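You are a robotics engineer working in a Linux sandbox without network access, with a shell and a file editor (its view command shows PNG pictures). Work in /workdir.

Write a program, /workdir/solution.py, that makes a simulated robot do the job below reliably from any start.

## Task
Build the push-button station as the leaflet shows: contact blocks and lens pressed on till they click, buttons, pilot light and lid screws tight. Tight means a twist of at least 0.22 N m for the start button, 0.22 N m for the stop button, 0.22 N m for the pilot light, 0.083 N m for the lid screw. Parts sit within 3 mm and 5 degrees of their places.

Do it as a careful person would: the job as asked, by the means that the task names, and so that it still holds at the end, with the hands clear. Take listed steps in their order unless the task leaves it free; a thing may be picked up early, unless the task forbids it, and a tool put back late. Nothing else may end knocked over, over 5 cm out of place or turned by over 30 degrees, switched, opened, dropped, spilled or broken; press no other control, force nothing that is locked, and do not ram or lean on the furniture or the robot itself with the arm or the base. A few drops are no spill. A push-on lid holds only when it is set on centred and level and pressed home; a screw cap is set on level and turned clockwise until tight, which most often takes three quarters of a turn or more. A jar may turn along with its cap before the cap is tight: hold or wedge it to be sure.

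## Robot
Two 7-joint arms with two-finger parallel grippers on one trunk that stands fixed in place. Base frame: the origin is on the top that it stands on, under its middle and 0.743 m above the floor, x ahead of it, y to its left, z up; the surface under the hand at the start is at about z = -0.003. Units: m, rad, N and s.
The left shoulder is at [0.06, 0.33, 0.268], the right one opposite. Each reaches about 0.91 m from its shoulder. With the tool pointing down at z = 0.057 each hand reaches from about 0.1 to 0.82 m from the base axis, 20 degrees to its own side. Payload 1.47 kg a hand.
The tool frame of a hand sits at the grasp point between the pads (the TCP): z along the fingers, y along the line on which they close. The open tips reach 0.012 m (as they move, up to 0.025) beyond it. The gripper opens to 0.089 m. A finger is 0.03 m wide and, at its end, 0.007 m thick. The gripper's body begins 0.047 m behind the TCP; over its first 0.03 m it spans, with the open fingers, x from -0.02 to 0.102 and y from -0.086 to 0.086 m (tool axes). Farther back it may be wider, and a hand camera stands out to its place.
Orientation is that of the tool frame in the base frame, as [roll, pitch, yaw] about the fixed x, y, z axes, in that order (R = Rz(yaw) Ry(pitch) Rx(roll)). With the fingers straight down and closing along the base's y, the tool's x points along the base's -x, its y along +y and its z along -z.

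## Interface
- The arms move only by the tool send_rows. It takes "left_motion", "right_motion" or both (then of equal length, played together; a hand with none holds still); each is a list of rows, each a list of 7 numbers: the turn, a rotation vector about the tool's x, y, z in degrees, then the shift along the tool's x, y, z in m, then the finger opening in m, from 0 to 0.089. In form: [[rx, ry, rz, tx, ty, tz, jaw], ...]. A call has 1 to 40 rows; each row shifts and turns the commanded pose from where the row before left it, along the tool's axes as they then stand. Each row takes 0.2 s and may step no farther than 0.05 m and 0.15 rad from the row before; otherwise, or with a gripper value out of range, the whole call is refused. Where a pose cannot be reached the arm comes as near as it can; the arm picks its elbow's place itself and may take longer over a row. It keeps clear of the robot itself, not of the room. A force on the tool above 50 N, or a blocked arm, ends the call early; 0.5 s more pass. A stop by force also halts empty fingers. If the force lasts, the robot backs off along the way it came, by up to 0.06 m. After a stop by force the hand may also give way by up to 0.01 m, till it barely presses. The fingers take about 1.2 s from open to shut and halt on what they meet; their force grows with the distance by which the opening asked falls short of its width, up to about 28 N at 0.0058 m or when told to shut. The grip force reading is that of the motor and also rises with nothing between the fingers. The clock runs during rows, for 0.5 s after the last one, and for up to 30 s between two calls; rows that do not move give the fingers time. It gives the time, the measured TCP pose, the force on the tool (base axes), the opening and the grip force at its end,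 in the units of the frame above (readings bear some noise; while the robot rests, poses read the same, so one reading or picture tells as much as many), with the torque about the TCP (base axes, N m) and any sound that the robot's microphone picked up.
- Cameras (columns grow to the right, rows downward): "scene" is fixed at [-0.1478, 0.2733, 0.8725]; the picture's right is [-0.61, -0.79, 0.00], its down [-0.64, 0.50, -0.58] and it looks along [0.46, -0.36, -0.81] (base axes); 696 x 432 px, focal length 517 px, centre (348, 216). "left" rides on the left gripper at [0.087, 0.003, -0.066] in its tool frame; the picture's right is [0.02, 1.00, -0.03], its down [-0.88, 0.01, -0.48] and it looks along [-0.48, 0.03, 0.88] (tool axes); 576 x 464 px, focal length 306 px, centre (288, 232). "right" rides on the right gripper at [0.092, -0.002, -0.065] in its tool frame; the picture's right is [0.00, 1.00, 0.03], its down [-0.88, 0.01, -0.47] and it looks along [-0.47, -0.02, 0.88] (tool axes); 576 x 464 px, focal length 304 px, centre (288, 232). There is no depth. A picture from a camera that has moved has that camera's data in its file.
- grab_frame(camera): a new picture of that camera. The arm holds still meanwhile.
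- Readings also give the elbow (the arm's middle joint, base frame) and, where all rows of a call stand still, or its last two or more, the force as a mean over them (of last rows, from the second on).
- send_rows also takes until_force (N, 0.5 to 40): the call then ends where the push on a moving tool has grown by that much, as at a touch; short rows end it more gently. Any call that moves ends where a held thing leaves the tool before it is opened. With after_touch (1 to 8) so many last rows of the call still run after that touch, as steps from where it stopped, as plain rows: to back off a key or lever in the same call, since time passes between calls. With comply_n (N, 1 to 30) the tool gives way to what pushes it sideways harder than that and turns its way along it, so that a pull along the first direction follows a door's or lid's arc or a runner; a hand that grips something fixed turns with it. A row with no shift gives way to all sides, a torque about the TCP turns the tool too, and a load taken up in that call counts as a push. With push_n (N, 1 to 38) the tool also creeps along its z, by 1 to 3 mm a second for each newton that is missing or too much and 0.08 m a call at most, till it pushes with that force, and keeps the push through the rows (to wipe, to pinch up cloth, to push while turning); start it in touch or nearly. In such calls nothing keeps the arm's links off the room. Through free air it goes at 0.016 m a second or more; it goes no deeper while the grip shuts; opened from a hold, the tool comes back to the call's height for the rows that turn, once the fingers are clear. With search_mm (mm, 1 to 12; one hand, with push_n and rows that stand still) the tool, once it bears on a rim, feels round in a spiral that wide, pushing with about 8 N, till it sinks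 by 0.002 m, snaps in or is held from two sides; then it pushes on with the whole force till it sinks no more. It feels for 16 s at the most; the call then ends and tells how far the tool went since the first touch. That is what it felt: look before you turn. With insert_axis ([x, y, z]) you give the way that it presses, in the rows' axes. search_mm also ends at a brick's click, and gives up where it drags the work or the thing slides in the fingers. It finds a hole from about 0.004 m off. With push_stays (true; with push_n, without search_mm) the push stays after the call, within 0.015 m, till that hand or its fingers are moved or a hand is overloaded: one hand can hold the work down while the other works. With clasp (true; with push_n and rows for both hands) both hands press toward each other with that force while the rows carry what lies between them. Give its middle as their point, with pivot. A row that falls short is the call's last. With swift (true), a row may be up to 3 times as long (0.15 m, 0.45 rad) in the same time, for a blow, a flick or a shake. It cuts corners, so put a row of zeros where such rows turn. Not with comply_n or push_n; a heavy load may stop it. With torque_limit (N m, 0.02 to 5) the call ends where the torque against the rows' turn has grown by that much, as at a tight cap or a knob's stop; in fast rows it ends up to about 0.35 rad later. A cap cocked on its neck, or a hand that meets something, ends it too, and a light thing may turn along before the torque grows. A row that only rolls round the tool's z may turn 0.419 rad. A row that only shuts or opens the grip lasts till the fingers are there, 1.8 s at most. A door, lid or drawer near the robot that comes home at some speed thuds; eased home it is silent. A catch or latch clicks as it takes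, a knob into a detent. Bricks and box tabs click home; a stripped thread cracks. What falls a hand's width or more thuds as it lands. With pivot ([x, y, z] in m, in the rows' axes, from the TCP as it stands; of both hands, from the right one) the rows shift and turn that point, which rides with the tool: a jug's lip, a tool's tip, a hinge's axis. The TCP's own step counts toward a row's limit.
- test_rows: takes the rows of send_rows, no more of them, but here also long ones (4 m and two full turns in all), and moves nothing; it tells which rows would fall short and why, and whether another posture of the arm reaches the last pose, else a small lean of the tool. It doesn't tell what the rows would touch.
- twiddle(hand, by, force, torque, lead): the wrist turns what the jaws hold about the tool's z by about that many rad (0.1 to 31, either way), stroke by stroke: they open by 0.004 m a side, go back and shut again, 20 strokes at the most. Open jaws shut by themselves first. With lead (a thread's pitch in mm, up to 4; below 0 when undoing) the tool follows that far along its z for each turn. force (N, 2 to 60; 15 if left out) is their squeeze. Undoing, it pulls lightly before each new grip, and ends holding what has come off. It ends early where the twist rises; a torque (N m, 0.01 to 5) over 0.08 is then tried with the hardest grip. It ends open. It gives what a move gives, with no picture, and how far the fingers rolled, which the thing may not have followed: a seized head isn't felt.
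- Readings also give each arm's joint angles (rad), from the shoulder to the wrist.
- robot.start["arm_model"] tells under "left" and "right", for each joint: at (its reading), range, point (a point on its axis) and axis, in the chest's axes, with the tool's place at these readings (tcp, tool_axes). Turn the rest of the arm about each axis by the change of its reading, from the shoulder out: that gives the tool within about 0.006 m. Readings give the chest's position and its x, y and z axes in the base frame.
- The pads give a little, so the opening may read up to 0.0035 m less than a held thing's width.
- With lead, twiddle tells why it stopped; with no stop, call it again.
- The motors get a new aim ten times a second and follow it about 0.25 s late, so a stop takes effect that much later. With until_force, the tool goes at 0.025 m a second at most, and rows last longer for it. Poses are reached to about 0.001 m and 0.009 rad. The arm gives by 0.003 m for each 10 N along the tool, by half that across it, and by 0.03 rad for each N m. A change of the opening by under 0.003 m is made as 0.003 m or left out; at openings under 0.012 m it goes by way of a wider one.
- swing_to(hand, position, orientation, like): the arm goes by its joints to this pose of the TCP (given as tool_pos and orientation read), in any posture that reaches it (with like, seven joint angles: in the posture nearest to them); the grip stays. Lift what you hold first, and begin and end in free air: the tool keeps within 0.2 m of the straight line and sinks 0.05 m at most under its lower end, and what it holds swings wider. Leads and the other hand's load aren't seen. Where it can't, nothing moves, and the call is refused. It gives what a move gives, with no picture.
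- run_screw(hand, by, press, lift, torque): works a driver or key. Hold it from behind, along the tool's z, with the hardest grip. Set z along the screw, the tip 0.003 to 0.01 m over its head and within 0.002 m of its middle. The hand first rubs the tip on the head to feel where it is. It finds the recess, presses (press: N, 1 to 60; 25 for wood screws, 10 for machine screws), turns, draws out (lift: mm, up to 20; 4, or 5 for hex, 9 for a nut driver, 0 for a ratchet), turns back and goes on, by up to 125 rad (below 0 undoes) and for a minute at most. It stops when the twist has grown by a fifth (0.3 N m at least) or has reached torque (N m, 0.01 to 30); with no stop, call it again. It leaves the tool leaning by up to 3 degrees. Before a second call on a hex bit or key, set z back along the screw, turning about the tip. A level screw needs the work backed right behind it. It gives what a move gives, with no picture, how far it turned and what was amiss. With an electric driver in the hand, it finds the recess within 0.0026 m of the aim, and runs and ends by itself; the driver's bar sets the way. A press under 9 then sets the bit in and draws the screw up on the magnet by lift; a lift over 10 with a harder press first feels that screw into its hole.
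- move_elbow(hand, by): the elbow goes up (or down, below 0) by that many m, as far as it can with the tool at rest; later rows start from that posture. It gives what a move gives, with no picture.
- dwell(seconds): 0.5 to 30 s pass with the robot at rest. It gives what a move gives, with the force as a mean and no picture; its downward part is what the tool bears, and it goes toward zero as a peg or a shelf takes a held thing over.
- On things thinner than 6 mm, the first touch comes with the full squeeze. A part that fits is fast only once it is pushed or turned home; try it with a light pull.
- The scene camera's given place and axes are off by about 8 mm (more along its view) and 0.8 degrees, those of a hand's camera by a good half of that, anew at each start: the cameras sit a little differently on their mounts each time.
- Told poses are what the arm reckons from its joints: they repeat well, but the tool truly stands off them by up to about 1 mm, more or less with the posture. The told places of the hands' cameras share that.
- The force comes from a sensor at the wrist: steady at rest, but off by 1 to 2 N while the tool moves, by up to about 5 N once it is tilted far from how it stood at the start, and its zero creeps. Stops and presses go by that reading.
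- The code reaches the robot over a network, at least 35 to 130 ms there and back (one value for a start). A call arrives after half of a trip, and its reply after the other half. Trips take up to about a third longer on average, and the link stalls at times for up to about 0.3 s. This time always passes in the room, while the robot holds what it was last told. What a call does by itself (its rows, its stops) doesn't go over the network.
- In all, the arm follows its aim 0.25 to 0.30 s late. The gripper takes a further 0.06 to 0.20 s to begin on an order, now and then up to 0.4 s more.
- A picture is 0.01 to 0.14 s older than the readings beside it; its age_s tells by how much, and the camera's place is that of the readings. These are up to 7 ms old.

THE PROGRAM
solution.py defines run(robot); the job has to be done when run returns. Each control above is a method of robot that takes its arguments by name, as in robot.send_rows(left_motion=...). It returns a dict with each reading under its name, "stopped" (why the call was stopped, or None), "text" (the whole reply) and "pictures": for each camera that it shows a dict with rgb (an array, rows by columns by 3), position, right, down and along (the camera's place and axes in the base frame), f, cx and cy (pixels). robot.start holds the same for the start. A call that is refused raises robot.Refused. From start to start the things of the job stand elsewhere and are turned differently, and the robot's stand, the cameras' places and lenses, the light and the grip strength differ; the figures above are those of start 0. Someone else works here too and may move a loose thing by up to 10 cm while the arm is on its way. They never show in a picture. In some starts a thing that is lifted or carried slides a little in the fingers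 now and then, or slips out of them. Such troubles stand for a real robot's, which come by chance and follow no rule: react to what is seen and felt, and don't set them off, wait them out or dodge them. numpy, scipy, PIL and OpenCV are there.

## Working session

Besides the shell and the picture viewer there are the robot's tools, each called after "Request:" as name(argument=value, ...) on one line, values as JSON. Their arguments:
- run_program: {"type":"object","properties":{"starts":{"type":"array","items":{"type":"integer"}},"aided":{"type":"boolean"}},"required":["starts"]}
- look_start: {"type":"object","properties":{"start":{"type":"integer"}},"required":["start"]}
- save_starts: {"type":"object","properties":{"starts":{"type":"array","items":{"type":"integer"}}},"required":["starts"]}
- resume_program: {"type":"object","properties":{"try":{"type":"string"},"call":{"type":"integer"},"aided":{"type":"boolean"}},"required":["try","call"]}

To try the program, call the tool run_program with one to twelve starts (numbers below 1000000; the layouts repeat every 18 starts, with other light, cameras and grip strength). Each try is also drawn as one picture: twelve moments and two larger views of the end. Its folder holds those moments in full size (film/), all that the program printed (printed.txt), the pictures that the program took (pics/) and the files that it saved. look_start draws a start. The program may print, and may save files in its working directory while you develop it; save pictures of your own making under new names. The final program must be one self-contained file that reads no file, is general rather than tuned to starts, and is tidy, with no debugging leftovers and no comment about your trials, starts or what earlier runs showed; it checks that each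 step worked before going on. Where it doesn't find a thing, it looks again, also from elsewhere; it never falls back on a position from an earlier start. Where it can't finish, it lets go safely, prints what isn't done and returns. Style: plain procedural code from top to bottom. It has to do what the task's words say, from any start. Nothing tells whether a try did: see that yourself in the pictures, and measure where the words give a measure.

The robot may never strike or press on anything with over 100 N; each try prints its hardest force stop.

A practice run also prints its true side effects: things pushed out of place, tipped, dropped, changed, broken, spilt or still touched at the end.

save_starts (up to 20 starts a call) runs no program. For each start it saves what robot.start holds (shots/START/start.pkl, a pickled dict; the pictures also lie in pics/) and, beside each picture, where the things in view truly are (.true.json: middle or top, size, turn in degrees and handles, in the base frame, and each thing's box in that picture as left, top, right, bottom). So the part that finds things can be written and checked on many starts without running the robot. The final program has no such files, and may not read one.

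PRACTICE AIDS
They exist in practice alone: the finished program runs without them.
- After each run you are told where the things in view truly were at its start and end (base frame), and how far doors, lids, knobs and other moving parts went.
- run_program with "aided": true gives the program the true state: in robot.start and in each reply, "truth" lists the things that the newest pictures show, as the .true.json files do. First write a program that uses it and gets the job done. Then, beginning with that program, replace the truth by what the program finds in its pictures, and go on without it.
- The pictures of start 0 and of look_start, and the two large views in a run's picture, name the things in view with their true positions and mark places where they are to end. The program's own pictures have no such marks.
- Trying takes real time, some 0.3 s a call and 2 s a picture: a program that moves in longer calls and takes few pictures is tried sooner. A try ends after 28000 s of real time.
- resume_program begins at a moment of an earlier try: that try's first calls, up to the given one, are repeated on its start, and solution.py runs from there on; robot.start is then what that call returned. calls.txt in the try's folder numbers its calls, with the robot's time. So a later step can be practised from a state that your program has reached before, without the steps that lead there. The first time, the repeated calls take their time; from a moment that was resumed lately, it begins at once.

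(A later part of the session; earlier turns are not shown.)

```bash
cd /workdir && cat src/p1*.py src/p2*.py
```

```text
"""Builds the push-button station of the leaflet with two arms and their hand cameras."""
import cv2
import numpy as np
from scipy.spatial.transform import Rotation

MM = 0.001
EX, EY, EZ = np.eye(3)
HANDS = ("left", "right")
COLOURS = ("table", "red", "green", "blue", "white", "black", "yellow", "amber", "wood", "metal", "any")
HUES = {"red": (-35, 25, 0.4), "amber": (-80, -36, 0.45), "yellow": (-100, -66, 0.5), "green": (-175, -115, 0.35),
        "blue": (90, 150, 0.3), "wood": (-90, -20, 0.25)}
OPEN = 0.089
CELL, MAP_CORNER, MAP_SIZE = 0.002, np.array([-0.15, -0.9]), (640, 900)
LAYERS = np.r_[0:0.06:0.005, 0.06:0.32:0.015]
LEAST_MARK = {"base": 0.17, "lid": 0.22}
ON_TABLE = (0.01, 0.01, 0.0003, 0.003, 0.003, 0.3)
KINDS = (["base", "lid"] + [f"{colour} block" for colour in ("green", "green", "red", "red", "white", "blue")]
         + ["black grommet", "white grommet", "green plate", "red plate", "white plate", "start button",
            "pilot button", "stop button", "screw", "screw", "lens"])
S = {}


# ---------------------------------------------------------------- geometry

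def unit(v):
    v = np.asarray(v, float)
    return v / (np.linalg.norm(v, axis=-1, keepdims=True) + 1e-12)


def norm(v):
    return np.linalg.norm(v, axis=-1)


def vec(x, y, z):
    return np.array([x, y, z], float)


def spin(vector):
    return Rotation.from_rotvec(vector).as_matrix()


def turn(axis, degrees):
    return spin(unit(axis) * np.radians(degrees))


def rotvec(R):
    return Rotation.from_matrix(R).as_rotvec()


def angle_between(a, b):
    return np.degrees(np.arccos(np.clip(unit(a) @ unit(b), -1, 1)))


def heading(v):
    return np.degrees(np.arctan2(v[1], v[0]))


def pointing_down(azimuth, lean=0.0):
    """Tool axes with the camera's side toward the azimuth; a positive lean raises the camera."""
    return turn(EZ, azimuth) @ np.diag([1.0, -1.0, -1.0]) @ turn(EY, lean)


def lattice(axes, spans, step):
    ticks = [np.arange(-(span // step), span // step + 1) * step for span in spans]
    return np.stack(np.meshgrid(*ticks), -1).reshape(-1, len(spans)) @ np.array(axes)


# ---------------------------------------------------------------- shapes, in mm
# A piece has convex solids (planes), edge samples and skin samples. An edge sample holds its
# point, its tangent, the normals of the two faces that meet there and a flag for edges seen
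# only as an outline. A skin sample holds its point, its normal and its colour.

def edge_line(a, b, n1, n2, smooth=0, gap=1.5):
    a, b = np.asarray(a, float), np.asarray(b, float)
    count = int(np.clip(round(norm(b - a) / gap), 2, 50))
    at = (np.arange(count)[:, None] + 0.5) / count
    return np.hstack([a + at * (b - a), np.tile(np.r_[unit(b - a), n1, n2, smooth], (count, 1))])


def spread(low, high, gap=3.5):
    count = int(np.ceil(abs(high - low) / gap))
    return low + (high - low) * (np.arange(count) + 0.5) / max(count, 1)


def box(x0, x1, y0, y1, z0, z1, colour="any", fillet=0.0):
    ends = np.array([sorted((x0, x1)), sorted((y0, y1)), sorted((z0, z1))], float)
    axes = np.eye(3)
    planes = [np.r_[axes[i] * (2 * k - 1), ends[i, k] * (2 * k - 1) - 0.3 * fillet] for i in range(3) for k in (0, 1)]
    edges, skin = [], []
    for i in range(3):
        j, k = (i + 1) % 3, (i + 2) % 3
        face = np.stack(np.meshgrid(spread(*ends[j]), spread(*ends[k])), -1).reshape(-1, 2) @ axes[[j, k]]
        for u in (0, 1):
            tail = np.r_[axes[i] * (2 * u - 1), COLOURS.index(colour)]
            skin.append(np.c_[face + axes[i] * ends[i, u], np.tile(tail, (len(face), 1))])
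        for u, v in ((0, 0), (0, 1), (1, 0), (1, 1)):
            n1, n2 = axes[j] * (2 * u - 1), axes[k] * (2 * v - 1)
            corner = axes[j] * ends[j, u] + axes[k] * ends[k, v] - fillet * (n1 + n2)
            a, b = corner + axes[i] * (ends[i, 0] + fillet), corner + axes[i] * (ends[i, 1] - fillet)
            fan = [n1 * np.cos(w) + n2 * np.sin(w) for w in np.linspace(0, np.pi / 2, 4 if fillet else 2)]
            for m1, m2 in zip(fan, fan[1:]):
                edges.append(edge_line(a + fillet * unit(m1 + m2), b + fillet * unit(m1 + m2), m1, m2, fillet > 0))
    return [np.array(planes)], np.vstack(edges), np.vstack(skin)


def ring(radius, centre, normal=EZ):
    """A circle drawn on a flat face, such as the rim of a hole."""
    u = unit(np.cross(normal, EY if abs(normal[1]) < 0.5 else EX))
    v = np.cross(normal, u)
    a = np.linspace(0, 2 * np.pi, 16 if radius < 5 else 48, endpoint=False)[:, None]
    out, along = np.cos(a) * u + np.sin(a) * v, np.cos(a) * v - np.sin(a) * u
    edges = np.hstack([centre + radius * out, along, np.tile(np.r_[normal, normal, 0], (len(a), 1))])
    return [], edges, np.zeros((0, 7))


def lathe(profile, colour="any", x=0.0, y=0.0, square=0.0, oval=0.0):
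    """A turned body; the profile lists (radius, height) from the foot's rim to the top's rim."""
    path = np.array([(0, profile[0][1])] + list(profile) + [(0, profile[-1][1])], float)
    step = np.diff(path, axis=0)
    slope = unit(np.c_[step[:, 1], -step[:, 0]])
    count = 24 if path[:, 0].max() < 5 else 48
    a = np.linspace(0, 2 * np.pi, count, endpoint=False)
    out = np.c_[np.cos(a), np.sin(a), 0 * a] * (1 - square * np.cos(4 * a) + oval * np.cos(2 * a))[:, None]
    centre, along = vec(x, y, 0), unit(np.roll(out, -1, axis=0) - np.roll(out, 1, axis=0))
    normals = [np.cross(along, EZ) * n[0] + EZ * n[1] for n in slope]
    solids, edges, skin = [], [], []
    for i, n in enumerate(normals):
        for share in spread(0, 1, 3 / norm(step[i])):
            r, z = path[i] + share * step[i]
            skin.append(np.c_[centre + out * r + EZ * z, n, 0 * a + COLOURS.index(colour)][::2 if r > 6 else 4])
        foot, top = (centre + out * r + EZ * z for r, z in path[i:i + 2])
        if i > 0:
            edges.append(np.c_[foot, along, normals[i - 1], n, 0 * a + (slope[i - 1] @ slope[i] > 0.75)])
        if step[i, 1] > 0:
            n1, n2 = (unit(n + np.roll(n, k, axis=0)) for k in (1, -1))
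            edges += [edge_line(foot[k], top[k], n1[k], n2[k], 1) for k in range(count)]
            sides = np.c_[n, np.sum(n * foot, 1) - 0.02 * path[i, 0]][::count // 12]
            solids.append(np.vstack([sides, np.r_[EZ, path[i + 1, 1]], np.r_[-EZ, -path[i, 1]]]))
    return solids, np.vstack(edges), np.vstack(skin)


def join(pieces, spots=()):
    """Joins pieces into a shape in metres; spots of (centre, radius, colour) repaint its skin."""
    solids = [solid for piece in pieces for solid in piece[0]]
    edges, skin = (np.vstack([piece[k] for piece in pieces]) for k in (1, 2))
    shape = {"planes": np.vstack(solids) * [1, 1, 1, MM], "first": np.cumsum([0] + [len(s) for s in solids[:-1]])}
    for a, b in ((6, 9), (9, 6)):
        edges = edges[~inside(shape, (edges[:, :3] + 0.1 * edges[:, a:a + 3] - 0.02 * edges[:, b:b + 3]) * MM)]
    skin = skin[~inside(shape, (skin[:, :3] + 0.5 * skin[:, 3:6]) * MM)]
    for centre, radius, colour in spots:
        skin[norm(skin[:, :3] - centre) < radius, 6] = COLOURS.index(colour)
    shape.update(P=edges[:, :3] * MM, T=edges[:, 3:6], A=edges[:, 6:9], B=edges[:, 9:12], smooth=edges[:, 12] > 0,
                 skin=skin[:, :3] * MM, normal=skin[:, 3:6], colour=skin[:, 6].astype(int))
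    points = np.vstack([shape["P"], shape["skin"]])
    shape["cloud"] = points[np.unique(np.round(points / (1.5 * MM)), axis=0, return_index=True)[1]]
    shape["outline"] = np.vstack([points[::len(points) // 30], points[(points @ lattice(np.eye(3), [1] * 3, 1).T).argmax(0)]])
    shape["middle"] = (points.min(0) + points.max(0)) / 2
    return shape


def inside(shape, points, margin=0.0):
    height = points @ shape["planes"][:, :3].T - shape["planes"][:, 3]
    return (np.maximum.reduceat(height, shape["first"], axis=1) < margin).any(1)


def hidden(shape, points, eye, margin=-0.15 * MM):
    """Which points the shape hides from the eye; all in the shape's frame."""
    normals = shape["planes"][:, :3].T
    room = shape["planes"][:, 3] + margin - points @ normals
    rate = (eye - points) @ normals
    rate[np.abs(rate) < 1e-9] = 1e-9
    t = room / rate
    enter = np.maximum.reduceat(np.where(rate < 0, t, 0), shape["first"], axis=1)
    leave = np.minimum.reduceat(np.where(rate > 0, t, 1), shape["first"], axis=1)
    return (leave > np.maximum(enter, 0)).any(1)


def to_world(body, points):
    return points * body.get("scale", S["scale"]) @ body["R"].T + body["t"]


def to_body(body, points):
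    return (points - body["t"]) @ body["R"] / body.get("scale", S["scale"])


def middle(body):
    return to_world(body, body["shape"]["middle"])


# ---------------------------------------------------------------- the kit at scale 1
# Each part stands upright on its origin; +y is the back of the station.

def base_shape():
    pieces = [box(-100, 100, -29, 29, 0.5, 3.6, "black"), box(-100, 100, -29, -26.1, 3.6, 24, "black"),
              box(-100, 100, 26.1, 29, 3.6, 24, "black")]
    for k in (-1, 1):
        ends = (k * 100, k * 97.1)
        pieces += [box(*ends, -26.1, -18.2, 3.6, 24, "black"), box(*ends, 0.2, 26.1, 3.6, 24, "black"),
                   box(*ends, -18.2, 0.2, 3.6, 8, "black"), box(k * 84, k * 96, 13, 25, 3.6, 55, "black"),
                   ring(2, vec(k * 90, 19, 55)), box(k * 77.2, k * 87.1, -25.35, -23.2, 3.6, 28, "black")]
        pieces += [lathe([(1.4, 3.6), (1.4, 11)], "black", 26 * i - 65, 4 + k * 11) for i in range(6)]
    return join(pieces)


def lid_shape():
    pieces = [box(-100, 100, -29.1, 29.1, 0, 33.9, "yellow", 2)] + [ring(2.5, vec(x, 19, 33.9)) for x in (-90, 90)]
    for x in (-52, 0, 52):
        pieces += [lathe([(12.9, 33.9), (12.9, 36.4)], "yellow", x, 4), ring(10.9, vec(x, 4, 36.4))]
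    holes = [(vec(x, 4, 36.4), 11.5, "any") for x in (-52, 0, 52)]
    return join(pieces, holes + [(vec(x, -29, 17), 12, "any") for x in range(-50, 51, 10)])


def block_shape(colour):
    pieces = [box(-5.7, 5.7, -17.9, 17.9, 0, 33, colour), box(-2.8, 2.8, -2.8, 2.8, 33, 37, "black")]
    spots = []
    for k in (-1, 1):
        pieces += [ring(2, vec(0, k * 11, 0), -EZ), ring(3.2, vec(0, k * 11.6, 33))]
        spots += [(vec(0, k * 11, 0), 3, "any"), (vec(0, k * 11.6, 33), 4.5, "any"), (vec(0, k * 19.5, 25), 6, "any")]
    return join(pieces, spots)


def grommet_shape(colour):
    return join([box(k * 2.05, k * 6.85, -11.75, 11.75, 0, 17.3, colour, 0.4) for k in (1, -1)]
                + [box(-2.05, 2.05, -8.7, 8.7, 1, 17)])


def plate_shape(colour):
    return join([box(-18, 18, -31.2, 16.8, 0, 4, colour), ring(13.1, 4 * EZ)],
                [(4 * EZ, 14, "any"), (4 * EZ, 9, "table")] + [(vec(x, -24, 4), 5.5, "any") for x in range(-12, 13, 4)])


def button_shape(collar, *head):
    return join([lathe([(10.4, 0), (10.4, 13.9)], "black"), lathe([(15.4, 13.9), (15.4, 25.2)], collar), *head])


def driver_shape():
    handle = [([(7.2, 99.8), (12.5, 106.5), (12.7, 110.6), (12.3, 126)], "red"),
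              ([(12.3, 126), (15.6, 143.4), (16.3, 161.8), (16.3, 187.4)], "black"),
              ([(16.3, 187.4), (16, 196.6), (12.7, 201.7), (7.2, 204), (0.5, 205)], "red")]
    return join([lathe([(0.6, 0), (3, 6), (3, 99.8)])] + [lathe(*piece, square=0.04, oval=0.03) for piece in handle])


def kit_shapes():
    shapes = {"base": base_shape(), "lid": lid_shape(), "driver": driver_shape(),
              "start button": button_shape("metal", lathe([(11.9, 25.2), (11.9, 30.1), (9.5, 31.8)], "green")),
              "pilot button": button_shape("black", lathe([(8, 25.2), (8, 32), (7.5, 33)], "white")),
              "stop button": button_shape("metal", lathe([(12, 25.2), (12, 31.8)], "black"),
                                          lathe([(19, 31.8), (19, 40.8), (13.6, 45.1), (1, 47.6)], "red")),
              "lens": join([lathe([(12, 0), (12, 11), (9.1, 13.2), (1, 15)], "amber")]),
              "screw": join([lathe([(1.5, 0), (2.2, 1), (2.2, 14)], "metal"),
                             lathe([(4.6, 14), (4.6, 16.6), (3, 17.6)], "metal")])}
    shapes.update({f"{colour} block": block_shape(colour) for colour in ("green", "red", "white", "blue")})
    shapes.update({f"{colour} plate": plate_shape(colour) for colour in ("green", "red", "white")})
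    shapes.update({f"{colour} grommet": grommet_shape(colour) for colour in ("black", "white")})
    return shapes


def grip_faces(kind, up):
    """Where the pads may bear: the closing axis, the width, and the face's half length, foot and top."""
    flats = {"base": [(EY, 58, 30, 2, 24)], "lid": [(EY, 58.2, 30, 2, 32)],
             "block": [(EX, 11.4, 17.9, 0, 33), (EY, 35.8, 5.7, 0, 33)],
             "grommet": [(EX, 14, 11, 1, 17), (EY, 23.8, 6, 1, 17)], "plate": [(EX, 36, 20, 0, 4), (EY, 48, 17, 0, 4)]}
    rounds = {"stop button": (38, 2, 31, 41), "button": (31, 2, 13.3, 25.2), "lens": (24, 2, 0, 11.7),
              "screw": (9.3, 1.5, 14, 16.6)}
    if family(kind) in flats:
        return flats[family(kind)]
    axes = [turn(EZ, k)[:, 0] for k in range(0, 180, 15)] if abs(up[2]) > 0.9 else [unit(np.cross(EZ, up))]
    return [(axis, *(rounds.get(kind) or rounds[family(kind)])) for axis in axes]


def is_round(kind):
    return family(kind) in ("button", "lens", "screw", "driver")


def resting_ways(kind):
    """The turns from upright in which a part can lie on the table, the likeliest first."""
    flat, side, over = turn(EY, 90), turn(EX, 90), turn(EY, 180)
    ways = {"block": [flat, np.eye(3), side], "screw": [turn(EY, 80)], "stop button": [turn(EY, 80), np.eye(3)],
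            "button": [np.eye(3), flat, over], "grommet": [np.eye(3), flat, side], "plate": [np.eye(3), over],
            "lens": [np.eye(3), flat, over]}
    return ways.get(kind) or ways.get(family(kind), [np.eye(3)])


def family(kind):
    return kind.split()[-1]


def resting(kind, R, place):
    """A body of this kind with these axes that lies on the table with its middle over the place."""
    body = {"kind": kind, "shape": S["shapes"][kind], "R": R, "t": np.zeros(3)}
    foot = 0 if R[2, 2] > 0.999 else to_world(body, body["shape"]["cloud"])[:, 2].min()
    body["t"] = vec(*(place[:2] - middle(body)[:2]), S["table"] - foot)
    return body
```

```bash
cd /workdir && cat src/p3*.py
```

```text
# ---------------------------------------------------------------- pictures

def pad_tip(jaw):
    """How far the pads reach beyond the tool point; the fingers swing on links."""
    return -0.0361 + np.sqrt(0.0602 ** 2 - (min(jaw, OPEN) / 2 - 0.007) ** 2)


def finger_solids(jaw):
    w, t = jaw / MM / 2, pad_tip(jaw) / MM
    return join([box(-16.5, 16.5, k * (w - 0.6), k * (w + 8), t - 45, t + 1.5) for k in (1, -1)]
                + [box(-9, 9, k * w, k * (w + 15), t - 45, t - 13) for k in (1, -1)]
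                + [box(-19, 19, k * (w - 3), k * (w + 32), t - 90, t - 36) for k in (1, -1)])


def finger_body(view):
    """The sharp edges of the fingers that stand in a hand's picture."""
    w, t = view["jaw"] / MM / 2, pad_tip(view["jaw"]) / MM
    solids, edges = [], []
    for k in (1, -1):
        out, pad = k * EY, k * (w + 0.12)
        edges += [edge_line((-11, pad, t), (11, pad, t), -out, EZ, gap=0.6),
                  edge_line((-14.6, pad, t - 35), (-14.6, pad, t - 3), -out, -EX, gap=1),
                  edge_line((14.6, pad, t - 35), (14.6, pad, t - 3), -out, EX, gap=2),
                  edge_line((15.7, k * (w + 7.05), t - 13), (15.7, k * (w + 7.05), t - 1.5), out, EX, gap=0.5),
                  edge_line((15.7, k * (w + 2.17), t - 35), (15.7, k * (w + 2.17), t - 2), -out, EX, gap=2),
                  edge_line((15.7, k * (w + 3.2), t - 0.9), (15.7, k * (w + 6.2), t - 0.9), EZ, EX, gap=0.3)]
        solids += box(-14, 14, k * (w + 0.5), k * (w + 6.5), t - 45, t - 0.8)[0]
    shape = join([(solids, np.vstack(edges), np.zeros((0, 7)))])
    return {"kind": "fingers", "shape": shape, "R": view["R"], "t": view["p"], "scale": 1.0}


def make_view(picture, hand, pose, jaw):
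    """A hand's picture with its camera and the fingers that stand in it."""
    axes = spin(rotvec(np.array([picture["right"], picture["down"], picture["along"]]).T))
    view = {"rgb": np.ascontiguousarray(picture["rgb"], np.uint8), "hand": hand, "jaw": jaw, "p": pose[0], "R": pose[1],
            "f": picture["f"], "mid": np.array([picture["cx"], picture["cy"]]) - 0.5,
            "told": (np.array(picture["position"], float), axes), "fingers": finger_solids(jaw)}
    view["soft"] = cv2.GaussianBlur(view["rgb"].astype(np.float32), (0, 0), 0.6)
    set_mount(view, S["mount"][hand])
    return view


def set_mount(view, error):
    place, axes = view["told"]
    view["c"], view["C"] = place + axes @ error[:3], axes @ spin(error[3:])


def project(view, points):
    local = (points - view["c"]) @ view["C"]
    return local[..., :2] / np.maximum(local[..., 2:], 1e-3) * view["f"] + view["mid"]


def sample(image, pixels, mode=cv2.INTER_LINEAR):
    """The image at these pixels; any number of them in any arrangement."""
    flat = pixels.reshape(-1, 2).astype(np.float32)
    grid = np.resize(flat, (len(flat) // 1024 + 1, 1024, 2))
    values = cv2.remap(image, grid, None, mode, borderMode=cv2.BORDER_REPLICATE)
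    return values.reshape((-1,) + image.shape[2:])[:len(flat)].reshape(pixels.shape[:-1] + image.shape[2:])


def in_picture(view, points, border=5):
    pixels = project(view, points)
    return ((pixels > border) & (pixels < np.array(view["rgb"].shape[1::-1]) - 1 - border)).all(-1)


def unblocked(view, points, others=()):
    """Which points lie in the picture and behind neither the fingers nor the other bodies."""
    seen = in_picture(view, points)
    seen &= ~hidden(view["fingers"], (points - view["p"]) @ view["R"], (view["c"] - view["p"]) @ view["R"])
    for other in others:
        seen &= ~hidden(other["shape"], to_body(other, points), to_body(other, view["c"]), 0.3 * MM)
    return seen


def tones(view):
    """Per pixel: red over green, blue over green and brightness, as logarithms."""
    light = np.log(cv2.GaussianBlur(view["soft"], (0, 0), 0.6) + 6)
    return np.dstack([light[..., 0] - light[..., 1], light[..., 2] - light[..., 1], light.mean(2)])


def bit(colour):
    return 1 << COLOURS.index(colour)


def paint(view):
    """Per pixel, one bit for each colour that it could be; the bare table serves as the standard."""
    if "paint" in view:
        return view["paint"]
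    tone = tones(view) - np.r_[S["tint"][view["hand"]], 0].astype(np.float32)
    off_table = norm(tone[..., :2])
    tone[..., 2] -= np.median(tone[..., 2][off_table < max(0.06, np.percentile(off_table, 3))])
    a, b, light = tone[..., 0] - 0.15, tone[..., 1] - 0.04, tone[..., 2]
    strength, hue = np.hypot(a, b), np.degrees(np.arctan2(b, a))
    table = (off_table < 0.075) & (light > -0.9) & (light < 0.4)
    grey = view["soft"].mean(2)
    speck = np.abs(np.log((grey + 6) / (cv2.medianBlur(np.uint8(grey), 21) + 6.5))) > 0.11
    rules = {"table": table, "any": strength >= 0, "white": (strength < 0.19) & (light > -0.55) & ~table,
             "black": (strength < 0.2) & (light < -0.2) & ~table | (light < -1.1),
             "metal": np.where(table, speck, strength < 0.2)}
    for colour, (low, high, least) in HUES.items():
        rules[colour] = (hue > low) & (hue < high) & (strength > least)
    view["paint"] = sum(mask.astype(np.uint16) * bit(colour) for colour, mask in rules.items()) * beside_fingers(view)
    return view["paint"]


def beside_fingers(view):
    height, width = view["rgb"].shape[:2]
    pixels = np.dstack(np.meshgrid(np.arange(3, width, 6), np.arange(3, height, 6))).reshape(-1, 2)
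    far = np.c_[(pixels - view["mid"]) / view["f"], np.ones(len(pixels))] @ view["C"].T * 0.3 + view["c"]
    covered = hidden(view["fingers"], (far - view["p"]) @ view["R"], (view["c"] - view["p"]) @ view["R"])
    return cv2.resize(np.uint8(~covered).reshape(-1, len(range(3, width, 6))), (width, height))


# ---------------------------------------------------------------- fitting shapes to pictures

def edge_samples(body, view, others=(), outline=False, most=1500):
    """The body's edge samples that the camera sees: points, pixels and normals in the picture."""
    shape, eye = body["shape"], to_body(body, view["c"])
    ray = unit(eye - shape["P"])
    a, b = np.sum(ray * shape["A"], 1), np.sum(ray * shape["B"], 1)
    index = np.flatnonzero(np.where(shape["smooth"] | outline, a * b < 0, np.maximum(a, b) > 0.05))
    index = index[::len(index) // most + 1]
    index = index[~hidden(shape, shape["P"][index], eye)]
    points = to_world(body, shape["P"][index])
    seen = in_picture(view, points) if body["kind"] == "fingers" else unblocked(view, points, others)
    index, points = index[seen], points[seen]
    pixels = project(view, points)
    along = unit(project(view, points + 1e-4 * shape["T"][index] @ body["R"].T) - pixels)
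    return points, pixels, along[:, ::-1] * [1, -1]


def skin_samples(body, view, others=(), most=300):
    """The body's coloured skin samples that the camera sees: points, colour bits and weights."""
    shape, eye = body["shape"], to_body(body, view["c"])
    facing = np.sum(unit(eye - shape["skin"]) * shape["normal"], 1)
    index = np.flatnonzero((facing > 0.3) & (shape["colour"] != COLOURS.index("any")))
    index = index[::len(index) // most + 1]
    index = index[~hidden(shape, shape["skin"][index], eye)]
    index = index[unblocked(view, to_world(body, shape["skin"][index]), others)]
    colour = shape["colour"][index]
    weight = facing[index] / np.sqrt(np.bincount(colour, facing[index])[colour])
    return to_world(body, shape["skin"][index]), 1 << colour, weight / (weight.sum() + 1e-9)


def colour_scores(view, skin, shifts):
    """The share of the skin samples that meet their colour after each of the shifts."""
    points, bits, weight = skin
    return (sample(paint(view), project(view, points + shifts[:, None]), cv2.INTER_NEAREST) & bits > 0) @ weight


def edge_scores(view, points, normal, shifts, blur):
    """How well the edge samples meet the picture's edges, in place and direction, after each shift."""
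    if blur not in view:
        soft = cv2.GaussianBlur(view["soft"], (0, 0), blur)
        gx, gy = (cv2.Sobel(soft, cv2.CV_32F, k, 1 - k) * (blur + 0.5) / 8 for k in (1, 0))
        field = np.dstack([np.sum(gx * gx - gy * gy, 2), np.sum(2 * gx * gy, 2)])
        strength = np.sqrt(norm(field))[..., None] + 1e-6
        view[blur] = field / (strength * (strength + 12))
    field = sample(view[blur], project(view, points + shifts[:, None]))
    double = np.c_[normal[:, 0] ** 2 - normal[:, 1] ** 2, 2 * normal[:, 0] * normal[:, 1]]
    return np.maximum(np.sum(field * double, 2), -0.1).sum(1) / (len(points) + 3)


def edge_terms(body, view, reach, others=(), outline=False):
    """Per sample: its point, the offset (px) of the nearest edge, a weight, and d(offset)/d(point)."""
    points, pixels, normal = edge_samples(body, view, others, outline)
    steps = np.arange(-2 * reach - 2, 2 * reach + 3) * 0.5
    line = pixels[:, None] + steps[:, None] * normal[:, None]
    profile = sum(sample(view["soft"], line + k * normal[:, None, ::-1] * [1, -1]) for k in (-1, 0, 1)) / 3
    slope, steps = norm(profile[:, 2:] - profile[:, :-2]), steps[2:-2]
    peak = (slope[:, 1:-1] >= slope[:, 2:]) & (slope[:, 1:-1] > slope[:, :-2])
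    merit = np.sqrt(slope[:, 1:-1]) * peak / (1 + (1.5 * steps / reach) ** 2)
    best, rows = merit.argmax(1), np.arange(len(points))
    a, b, c = (slope[rows, best + k] for k in range(3))
    offset = steps[best] + 0.25 * np.clip((a - c) / np.minimum(a - 2 * b + c, -1e-6), -1, 1)
    weight = np.clip((b - 2) / 10, 0, 1) * peak.any(1) / (1 + (offset / (0.2 * reach + 0.1)) ** 2)
    local = (points - view["c"]) @ view["C"]
    rate = np.c_[normal, -np.sum(normal * local[:, :2], 1) / local[:, 2]] * (view["f"] / local[:, 2:]) @ view["C"].T
    return points, offset, weight, rate


def refine(body, views, freedom, others=(), frame=np.eye(3), reaches=(4, 3, 2, 2, 1)):
    """A copy of the body fitted to the views; freedom is its leeway along and about the frame's axes."""
    body, stiffness, total = dict(body), np.diag(2 / np.square(freedom)), np.zeros(6)
    for reach in reaches:
        hessian, gradient, centre = stiffness.copy(), -stiffness @ total, middle(body)
        for view in views:
            points, offset, weight, rate = edge_terms(body, view, reach, others)
            jacobian = np.c_[rate @ frame, np.cross(points - centre, rate) @ frame]
            hessian += jacobian.T @ (jacobian * weight[:, None])
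            gradient += jacobian.T @ (weight * offset)
        step = np.linalg.solve(hessian, gradient)
        total += step
        change = spin(frame @ step[3:])
        body["t"], body["R"] = centre + frame @ step[:3] + change @ (body["t"] - centre), change @ body["R"]
    return body


def judge(body, views, others=()):
    """From 0 to 1: how well the body's edges and colours agree with the views."""
    marks = [0.0]
    for view in views:
        weight = edge_terms(body, view, 3, others)[2]
        colour = colour_scores(view, skin_samples(body, view, others), np.zeros((1, 3)))[0]
        marks.append(weight.sum() / (len(weight) + 3) * colour)
    return sum(marks) / max(len(views), 1)


def surround(body, views, colour):
    """The share of a thin band round the body's outline that shows this colour."""
    shares = []
    for view in views:
        mask = np.zeros(view["rgb"].shape[:2], np.uint8)
        pixels = np.clip(project(view, to_world(body, body["shape"]["cloud"])), -999, 1999)
        cv2.fillConvexPoly(mask, cv2.convexHull(np.int32(pixels + 0.5)), 1)
        band = paint(view)[cv2.dilate(mask, disc(7)) > cv2.dilate(mask, disc(4))]
        shares.append(np.sum(band & bit(colour) > 0) / (np.sum(band > 0) + 1))
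    return np.mean(shares)


def best_shift(body, views, shifts, blur, others=()):
    """The shift after which the body agrees best with the views, and how well."""
    score = np.zeros(len(shifts))
    for view in views:
        points, _, normal = edge_samples(body, view, others, most=120)
        colour = colour_scores(view, skin_samples(body, view, others, 80), shifts)
        score += (edge_scores(view, points, normal, shifts, blur) + 0.3) * colour
    return shifts[score.argmax()], score.max()


def rough_mount(hand, views):
    """Finds the camera's true seat from where its own fingers stand in the pictures."""
    error = np.zeros(6)
    for span, step, blur in ((0.012, 0.001, 2.0), (0.0015, 0.0003, 1.0)):
        shifts = lattice(np.diag([1, 1, 1.6]), [span] * 3, step)
        score = 0
        for view in views:
            set_mount(view, error)
            points, _, normal = edge_samples(finger_body(view), view, most=200)
            score = score + edge_scores(view, points, normal, -shifts @ view["C"].T, blur)
        error[:3] += shifts[score.argmax()]
    S["mount"][hand] = error


def fine_mount(hand, views, bodies, reaches=(4, 4, 3, 3, 3, 2, 2, 2, 1, 1)):
    """Fits the camera's seat, the kit's scale and the poses of upright bodies to the hand's views."""
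    size, views = 7 + 4 * len(bodies), [view for view in views if view["hand"] == hand]
    fingers = [finger_body(view) for view in views]
    for reach in reaches:
        hessian, gradient = np.diag([1e4] * 6 + [10.0] * (size - 6)), np.zeros(size)
        for view, own in zip(views, fingers):
            for k, body in enumerate(bodies + [own]):
                points, offset, weight, rate = edge_terms(body, view, reach)
                jacobian = np.zeros((len(points), size))
                jacobian[:, :6] = -np.c_[rate @ view["C"], np.cross(points - view["c"], rate) @ view["C"]]
                if body is not own:
                    arm = points - body["t"]
                    jacobian[:, 6] = np.sum(rate * arm, 1) / S["scale"]
                    jacobian[:, 7 + 4 * k:11 + 4 * k] = np.c_[rate, np.cross(arm, rate)[:, 2]]
                hessian += jacobian.T @ (jacobian * weight[:, None])
                gradient += jacobian.T @ (weight * offset)
        step = np.linalg.solve(hessian, gradient)
        S["mount"][hand], S["scale"] = S["mount"][hand] + step[:6], S["scale"] + step[6]
        for body, change in zip(bodies, step[7:].reshape(-1, 4)):
            body["t"], body["R"] = body["t"] + change[:3], spin(EZ * change[3]) @ body["R"]
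        for view in views:
            set_mount(view, S["mount"][hand])
```

```bash
cd /workdir && cat src/p4*.py
```

```text
# ---------------------------------------------------------------- arms: kinematics and room

def load_arms(start):
    chest, axes = np.array(start["chest position"]), np.array(start["chest axes"]).T
    S["arm"] = {}
    for hand in HANDS:
        model = start["arm_model"][hand]
        S["arm"][hand] = {"at": np.array(model["at"]), "range": np.array(model["range"]),
                          "point": np.array(model["point"]) @ axes.T + chest, "axis": unit(model["axis"]) @ axes.T,
                          "tcp": axes @ model["tcp"] + chest, "R": spin(rotvec(axes @ np.array(model["tool_axes"]).T))}


def shoulder(hand):
    return S["arm"][hand]["point"][0]


def forward(hand, q):
    """Tool places, tool axes, joint points and joint axes for an array of postures."""
    arm = S["arm"][hand]
    R, t, points, axes = np.tile(np.eye(3), (len(q), 1, 1)), np.zeros((len(q), 3)), [], []
    for i, (point, axis) in enumerate(zip(arm["point"], arm["axis"])):
        points.append(R @ point + t)
        axes.append(R @ axis)
        R = R @ spin(np.outer(q[:, i] - arm["at"][i], axis))
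        t = points[-1] - R @ point
    return R @ arm["tcp"] + t, R @ arm["R"], np.stack(points, 1), np.stack(axes, 1)


def inverse(hand, p, R, q, rounds=30):
    """Postures with a high elbow for arrays of poses, starting from q, and what they miss by."""
    low, high = S["arm"][hand]["range"].T + [[0.1], [-0.1]]
    low[5], low[6], high[6] = 0.15, low[6] - 0.04, high[6] + 0.04
    for k in range(rounds):
        p0, R0, points, axes = forward(hand, q)
        miss = np.c_[p - p0, 0.3 * rotvec(R @ R0.transpose(0, 2, 1))][..., None]
        JT = np.concatenate([np.cross(axes, p0[:, None] - points), 0.3 * axes], 2)
        drift = (-q * [0, 0, 0.3, 0, 0.05, 0, 0] * (k < rounds - 5))[..., None]
        for _ in range(2):
            J = JT.transpose(0, 2, 1)
            step = (drift + JT @ np.linalg.solve(J @ JT + 1e-4 * np.eye(6), miss - J @ drift))[..., 0]
            JT = JT * ~((q <= low) & (step < 0) | (q >= high) & (step > 0))[..., None]
        q = np.clip(q + step / np.maximum(1, np.abs(step).max(1, keepdims=True) / 0.5), low, high)
    return q, norm(miss[..., 0])


def strain(hand, q):
    """A cost that grows as postures near a joint's stop, a stretched arm or a straight wrist."""
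    low, high = S["arm"][hand]["range"].T
    slack = np.minimum(q - low, high - q)
    return (np.sum(np.maximum(0.45 - slack, 0) ** 2, 1) * 12 + np.abs(q[:, 2]) + 0.25 * np.abs(q[:, 4])
            + 0.08 * np.abs(q[:, 6]) + 4 * np.maximum(0.9 - q[:, 3], 0) + 3 * np.maximum(0.45 - q[:, 5], 0)
            + np.maximum(-0.9 - q[:, 1], 0) + np.maximum(np.abs(q[:, 4]) - 1.3, 0))


def postures(hand, poses):
    """The easiest posture for each pose and its cost, which is infinite out of reach."""
    p, R = (np.array([pose[k] for pose in poses]) for k in (0, 1))
    wrist = p - 0.25 * R[:, :, 2] - shoulder(hand)
    swivel = np.arctan2(wrist[:, 1], wrist[:, 0]) * np.sign(S["arm"][hand]["axis"][0][2])
    seeds = np.repeat([[0, 0, 0, 2, 0, 1.2, roll] for roll in (-2.0, 0.0, 2.0)], len(p), axis=0)
    seeds[:, 0] = np.tile(swivel, 3)
    q, miss = inverse(hand, np.tile(p, (3, 1)), np.tile(R, (3, 1, 1)), seeds)
    cost = np.where(miss < 0.5 * MM, strain(hand, q), np.inf).reshape(3, -1)
    return q.reshape(3, -1, 7)[cost.argmin(0), np.arange(len(p))], cost.min(0)


def gripper_boxes(jaw):
    """Low and high corners of the boxes that hold one half of the gripper, in tool axes."""
    w, t = jaw / MM / 2, pad_tip(jaw) / MM
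    return np.array([[(-15.7, w, -47), (15.7, w + 7, t + 1)], [(-7.5, w, -47), (7.5, w + 14, t - 14)],
                     [(-19, w, -47), (19, w + 28, t - 38)], [(-20, 0, -80), (20, max(w + 42, 60), -47)],
                     [(20, 0, -140), (102, 24, -47)], [(-40, 0, -150), (40, 60, -77)],
                     [(-46, 0, -290), (46, 46, -150)]]) * MM


def lowest(boxes, up):
    """The least height of the gripper's boxes over the tool point, for an upward way in tool axes."""
    ups = np.array([up, up * [1, -1, 1]])[:, None]
    return np.minimum(boxes[:, 0] * ups, boxes[:, 1] * ups).sum(-1).min()


def over_table(p, R, jaw):
    return p[2] - S["table"] + lowest(gripper_boxes(jaw)[2:], R[2])


def clearance(p, R, jaw, cloud):
    """The gripper's distance from the cloud and the wall; the table counts for all but the fingers."""
    boxes, (normal, distance) = gripper_boxes(jaw), S["wall"]
    least = min(over_table(p, R, jaw), distance - p @ normal + lowest(boxes, -normal @ R) - 0.05)
    local = (cloud - p) @ R
    local[:, 1] = np.abs(local[:, 1])
    local = local[(local[:, 1] < 0.13) & (np.abs(local[:, 0] - 0.03) < 0.12) & (local[:, 2] < 0.07)]
    for k, (low, high) in enumerate(boxes):
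        out = np.maximum(low - local, local - high)
        gap = norm(np.maximum(out, 0)).min(initial=0.04)
        least = min(least, gap if k < 3 else gap - 4 * MM)
    return min(least, 0.036)


def arm_clearance(hand, q, cloud):
    """The distance of the wrist and forearm from the table, the wall and the cloud, for one posture."""
    points = forward(hand, q[None])[2][0]
    spine = points[5] + np.linspace(0, 1, 6)[:, None] * (points[3] - points[5])
    tall = cloud[cloud[:, 2] > spine[:, 2].min() - 0.11]
    wall = S["wall"][1] - (spine @ S["wall"][0]).max() - 0.03
    return min(norm(tall[:, None] - spine).min(initial=1.0), spine[:, 2].min() - S["table"], wall) - 0.06


def obstacles(without=(), coarse=False):
    """Points on the fixtures and on the parts that are not in a hand."""
    parts = [part for part in S["parts"] if part["t"] is not None and "held" not in part
             and not any(part is other for other in without)]
    cloud = np.vstack([S["fixtures"]] + [to_world(part, part["shape"]["cloud"]) for part in parts])
    if coarse:
        cell = np.floor(cloud / 0.012).astype(np.int64) @ [1, 1000, 1000000]
        cloud = cloud[np.unique(cell, return_index=True)[1]]
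    return cloud


# ---------------------------------------------------------------- arms: moves

def command(control, **arguments):
    S["last"] = getattr(S["robot"], control)(**arguments)
    return S["last"]


def reading(hand, name):
    return np.array(S["last"][f"{hand}_{name}"], float)


def tool(hand):
    return reading(hand, "tool_pos"), Rotation.from_euler("xyz", reading(hand, "orientation")).as_matrix()


def aim(hand):
    """The pose from which the next row starts: the last one asked, unless the free tool reads otherwise."""
    (p, R), (p0, R0) = tool(hand), S["aim"].get(hand, tool(hand))
    if norm(reading(hand, "force")) > 2.5:
        return p0, R0
    if norm(p - p0) > 1.3 * MM or norm(rotvec(R0.T @ R)) > 0.012:
        return p, R
    return p0 + 0.3 * (p - p0), R0 @ spin(0.3 * rotvec(R0.T @ R))


def send(hand, rows, **options):
    for first in range(0, len(rows), 40):
        motion = [[float(value) for value in row] for row in rows[first:first + 40]]
        reply = command("send_rows", **{f"{hand}_motion": motion}, **options)
        if reply["stopped"] or "push_n" in options:
            S["aim"].pop(hand, None)
        if reply["stopped"]:
            break
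    return reply


def hold_still(hand, rows=1, **options):
    return send(hand, [[0] * 6 + [S["jaw"][hand]]] * rows, **options)


def set_jaw(hand, jaw):
    S["jaw"][hand] = float(np.clip(jaw, 0, OPEN))
    hold_still(hand)
    return float(reading(hand, "width"))


def move(hand, p, R=None, step=0.035, **options):
    """Takes the tool along a straight line."""
    p0, R0 = aim(hand)
    twist = np.zeros(3) if R is None else rotvec(R0.T @ R)
    count = int(np.ceil(max(norm(p - p0) / step, norm(twist) / 0.13, 1)))
    rows = [[*np.degrees(twist / count), *((p - p0) @ R0 @ spin(twist * k / count) / count), S["jaw"][hand]]
            for k in range(count)]
    S["aim"][hand] = p, R0 if R is None else R
    return send(hand, rows, **options)


def line_poses(start, end, gap=0.03):
    twist = rotvec(start[1].T @ end[1])
    shares = np.linspace(0, 1, int(max(norm(end[0] - start[0]) / gap, norm(twist) / 0.25)) + 2)
    return start[0] + np.outer(shares, end[0] - start[0]), start[1] @ spin(np.outer(shares, twist))


def follow(hand, q, start, end):
    """The posture in which a straight move ends, or None where the arm cannot follow it."""
    for p, R in zip(*line_poses(start, end, 0.06)):
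        q, miss = inverse(hand, p[None], R[None], q[None], 8)
        q = q[0]
        if miss[0] > MM:
            return None
    return q


def path_clearance(hand, places, axes, cloud):
    """The least room that the gripper and what it holds have along these poses."""
    least = min(clearance(p, R, max(S["jaw"][hand], 0.04), cloud) for p, R in zip(places, axes))
    for part in S["parts"]:
        if part.get("held") == hand:
            offset, axes_in_hand = part["in hand"]
            points = to_world({**part, "t": offset, "R": axes_in_hand}, part["shape"]["outline"])
            for p, R in zip(places, axes):
                world = points @ R.T + p
                near = cloud[(cloud[:, 2] > world[:, 2].min() - 0.04) & (norm(cloud - p) < 0.2)]
                least = min(least, norm(near[:, None] - world).min(initial=1.0) - 0.008, world[:, 2].min() - S["table"])
    return least


def raised(hand, pose, q, height):
    """The pose lifted to a height, rolled away from the wrist's stop and drawn in where the arm is too short."""
    p, R, arm = vec(*pose[0][:2], max(pose[0][2], height)), pose[1], S["arm"][hand]
    rise = p[2] - pose[0][2]
    roll = np.clip(np.clip(q[6], -2.7, 2.7) - q[6], -4 * rise, 4 * rise)
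    wrist = p - 0.25 * R[:, 2] - shoulder(hand)
    excess = norm(wrist[:2]) - np.sqrt(max(0.68 ** 2 - wrist[2] ** 2, 0.01))
    return p - unit(wrist * [1, 1, 0]) * np.clip(excess, 0, rise), R @ spin(roll * arm["axis"][6] @ arm["R"])


def swing_clearance(hand, q0, q1, cloud):
    path = q0 + np.outer(np.linspace(0, 1, int(np.abs(q1 - q0).max() / 0.12) + 4), q1 - q0)
    places, axes = forward(hand, path)[:2]
    return min(path_clearance(hand, places, axes, cloud), min(arm_clearance(hand, q, cloud) for q in path[::2]),
               places[:, 2].min() - S["table"] - 0.04)


def travel(hand, p, R):
    """Takes the hand from free air to a pose in free air, over whatever stands between."""
    if S["working"] != hand:
        idle, S["working"] = S["working"], hand
        park(idle)
        S["table"] = S["level"].get(hand, S["table"])
    return fly(hand, p, R)


def park(hand):
    """Takes the hand out to its side or, where the wall is near, up beside its shoulder."""
    side, (normal, distance) = np.sign(shoulder(hand)[1]), S["wall"]
    room = distance - shoulder(hand) @ normal - 0.19
    azimuth, out = side * 80, vec(0.34, 0, 0.08)
    if room < 0.25:
        azimuth, out = heading(normal) - side * np.degrees(np.arccos(np.clip(room / 0.26, -1, 1))), vec(0.26, 0, 0.2)
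    fly(hand, shoulder(hand) + turn(EZ, azimuth) @ out, pointing_down(azimuth))


def swing(hand, q, pose, splits=2):
    """Goes by the joints to a posture; a swing that is refused is tried in halves."""
    try:
        command("swing_to", hand=hand, position=pose[0].tolist(), like=q.tolist(),
                orientation=Rotation.from_matrix(pose[1]).as_euler("xyz").tolist())
    except S["robot"].Refused:
        half = (reading(hand, "joint angles") + q) / 2
        between = [value[0] for value in forward(hand, half[None])[:2]]
        return splits > 0 and swing(hand, half, between, splits - 1) and swing(hand, q, pose, splits - 1)
    S["aim"][hand] = pose
    return not S["last"]["stopped"]


def fly(hand, p, R):
    cloud, start, q0 = obstacles(coarse=True), tool(hand), reading(hand, "joint angles")
    q1 = postures(hand, [(p, R)])[0][0]
    if norm(p - start[0]) < 0.15 and norm(rotvec(start[1].T @ R)) < 0.6:
        places, axes = line_poses(start, (p, R), 0.015)
        q = follow(hand, q0, start, (p, R))
        room = min(0.02, 0.8 * path_clearance(hand, places[[0, -1]], axes[[0, -1]], cloud))
        if q is not None and np.abs(q - q1).max() < 0.5 and path_clearance(hand, places, axes, cloud) >= room:
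            return not move(hand, p, R)["stopped"]
    for height in S["table"] + np.array([0.09, 0.12, 0.15, 0.19, 0.25, 0.32, 0.39]):
        q0 = reading(hand, "joint angles")
        over_start, over_goal = raised(hand, tool(hand), q0, height), raised(hand, (p, R), q1, height)
        qa, qb = follow(hand, q0, tool(hand), over_start), follow(hand, q1, (p, R), over_goal)
        if qb is None or swing_clearance(hand, q0 if qa is None else qa, qb, cloud) < (0.018 if height < 0.35 else 0):
            continue
        if norm(over_start[0] - tool(hand)[0]) > 5 * MM and move(hand, *over_start)["stopped"]:
            return False
        if swing(hand, qb, over_goal):
            if norm(over_goal[0] - p) > 2 * MM:
                move(hand, p, R)
            return not S["last"]["stopped"] and norm(tool(hand)[0] - p) < 0.01
        if S["last"]["stopped"]:
            return False
    return False
```

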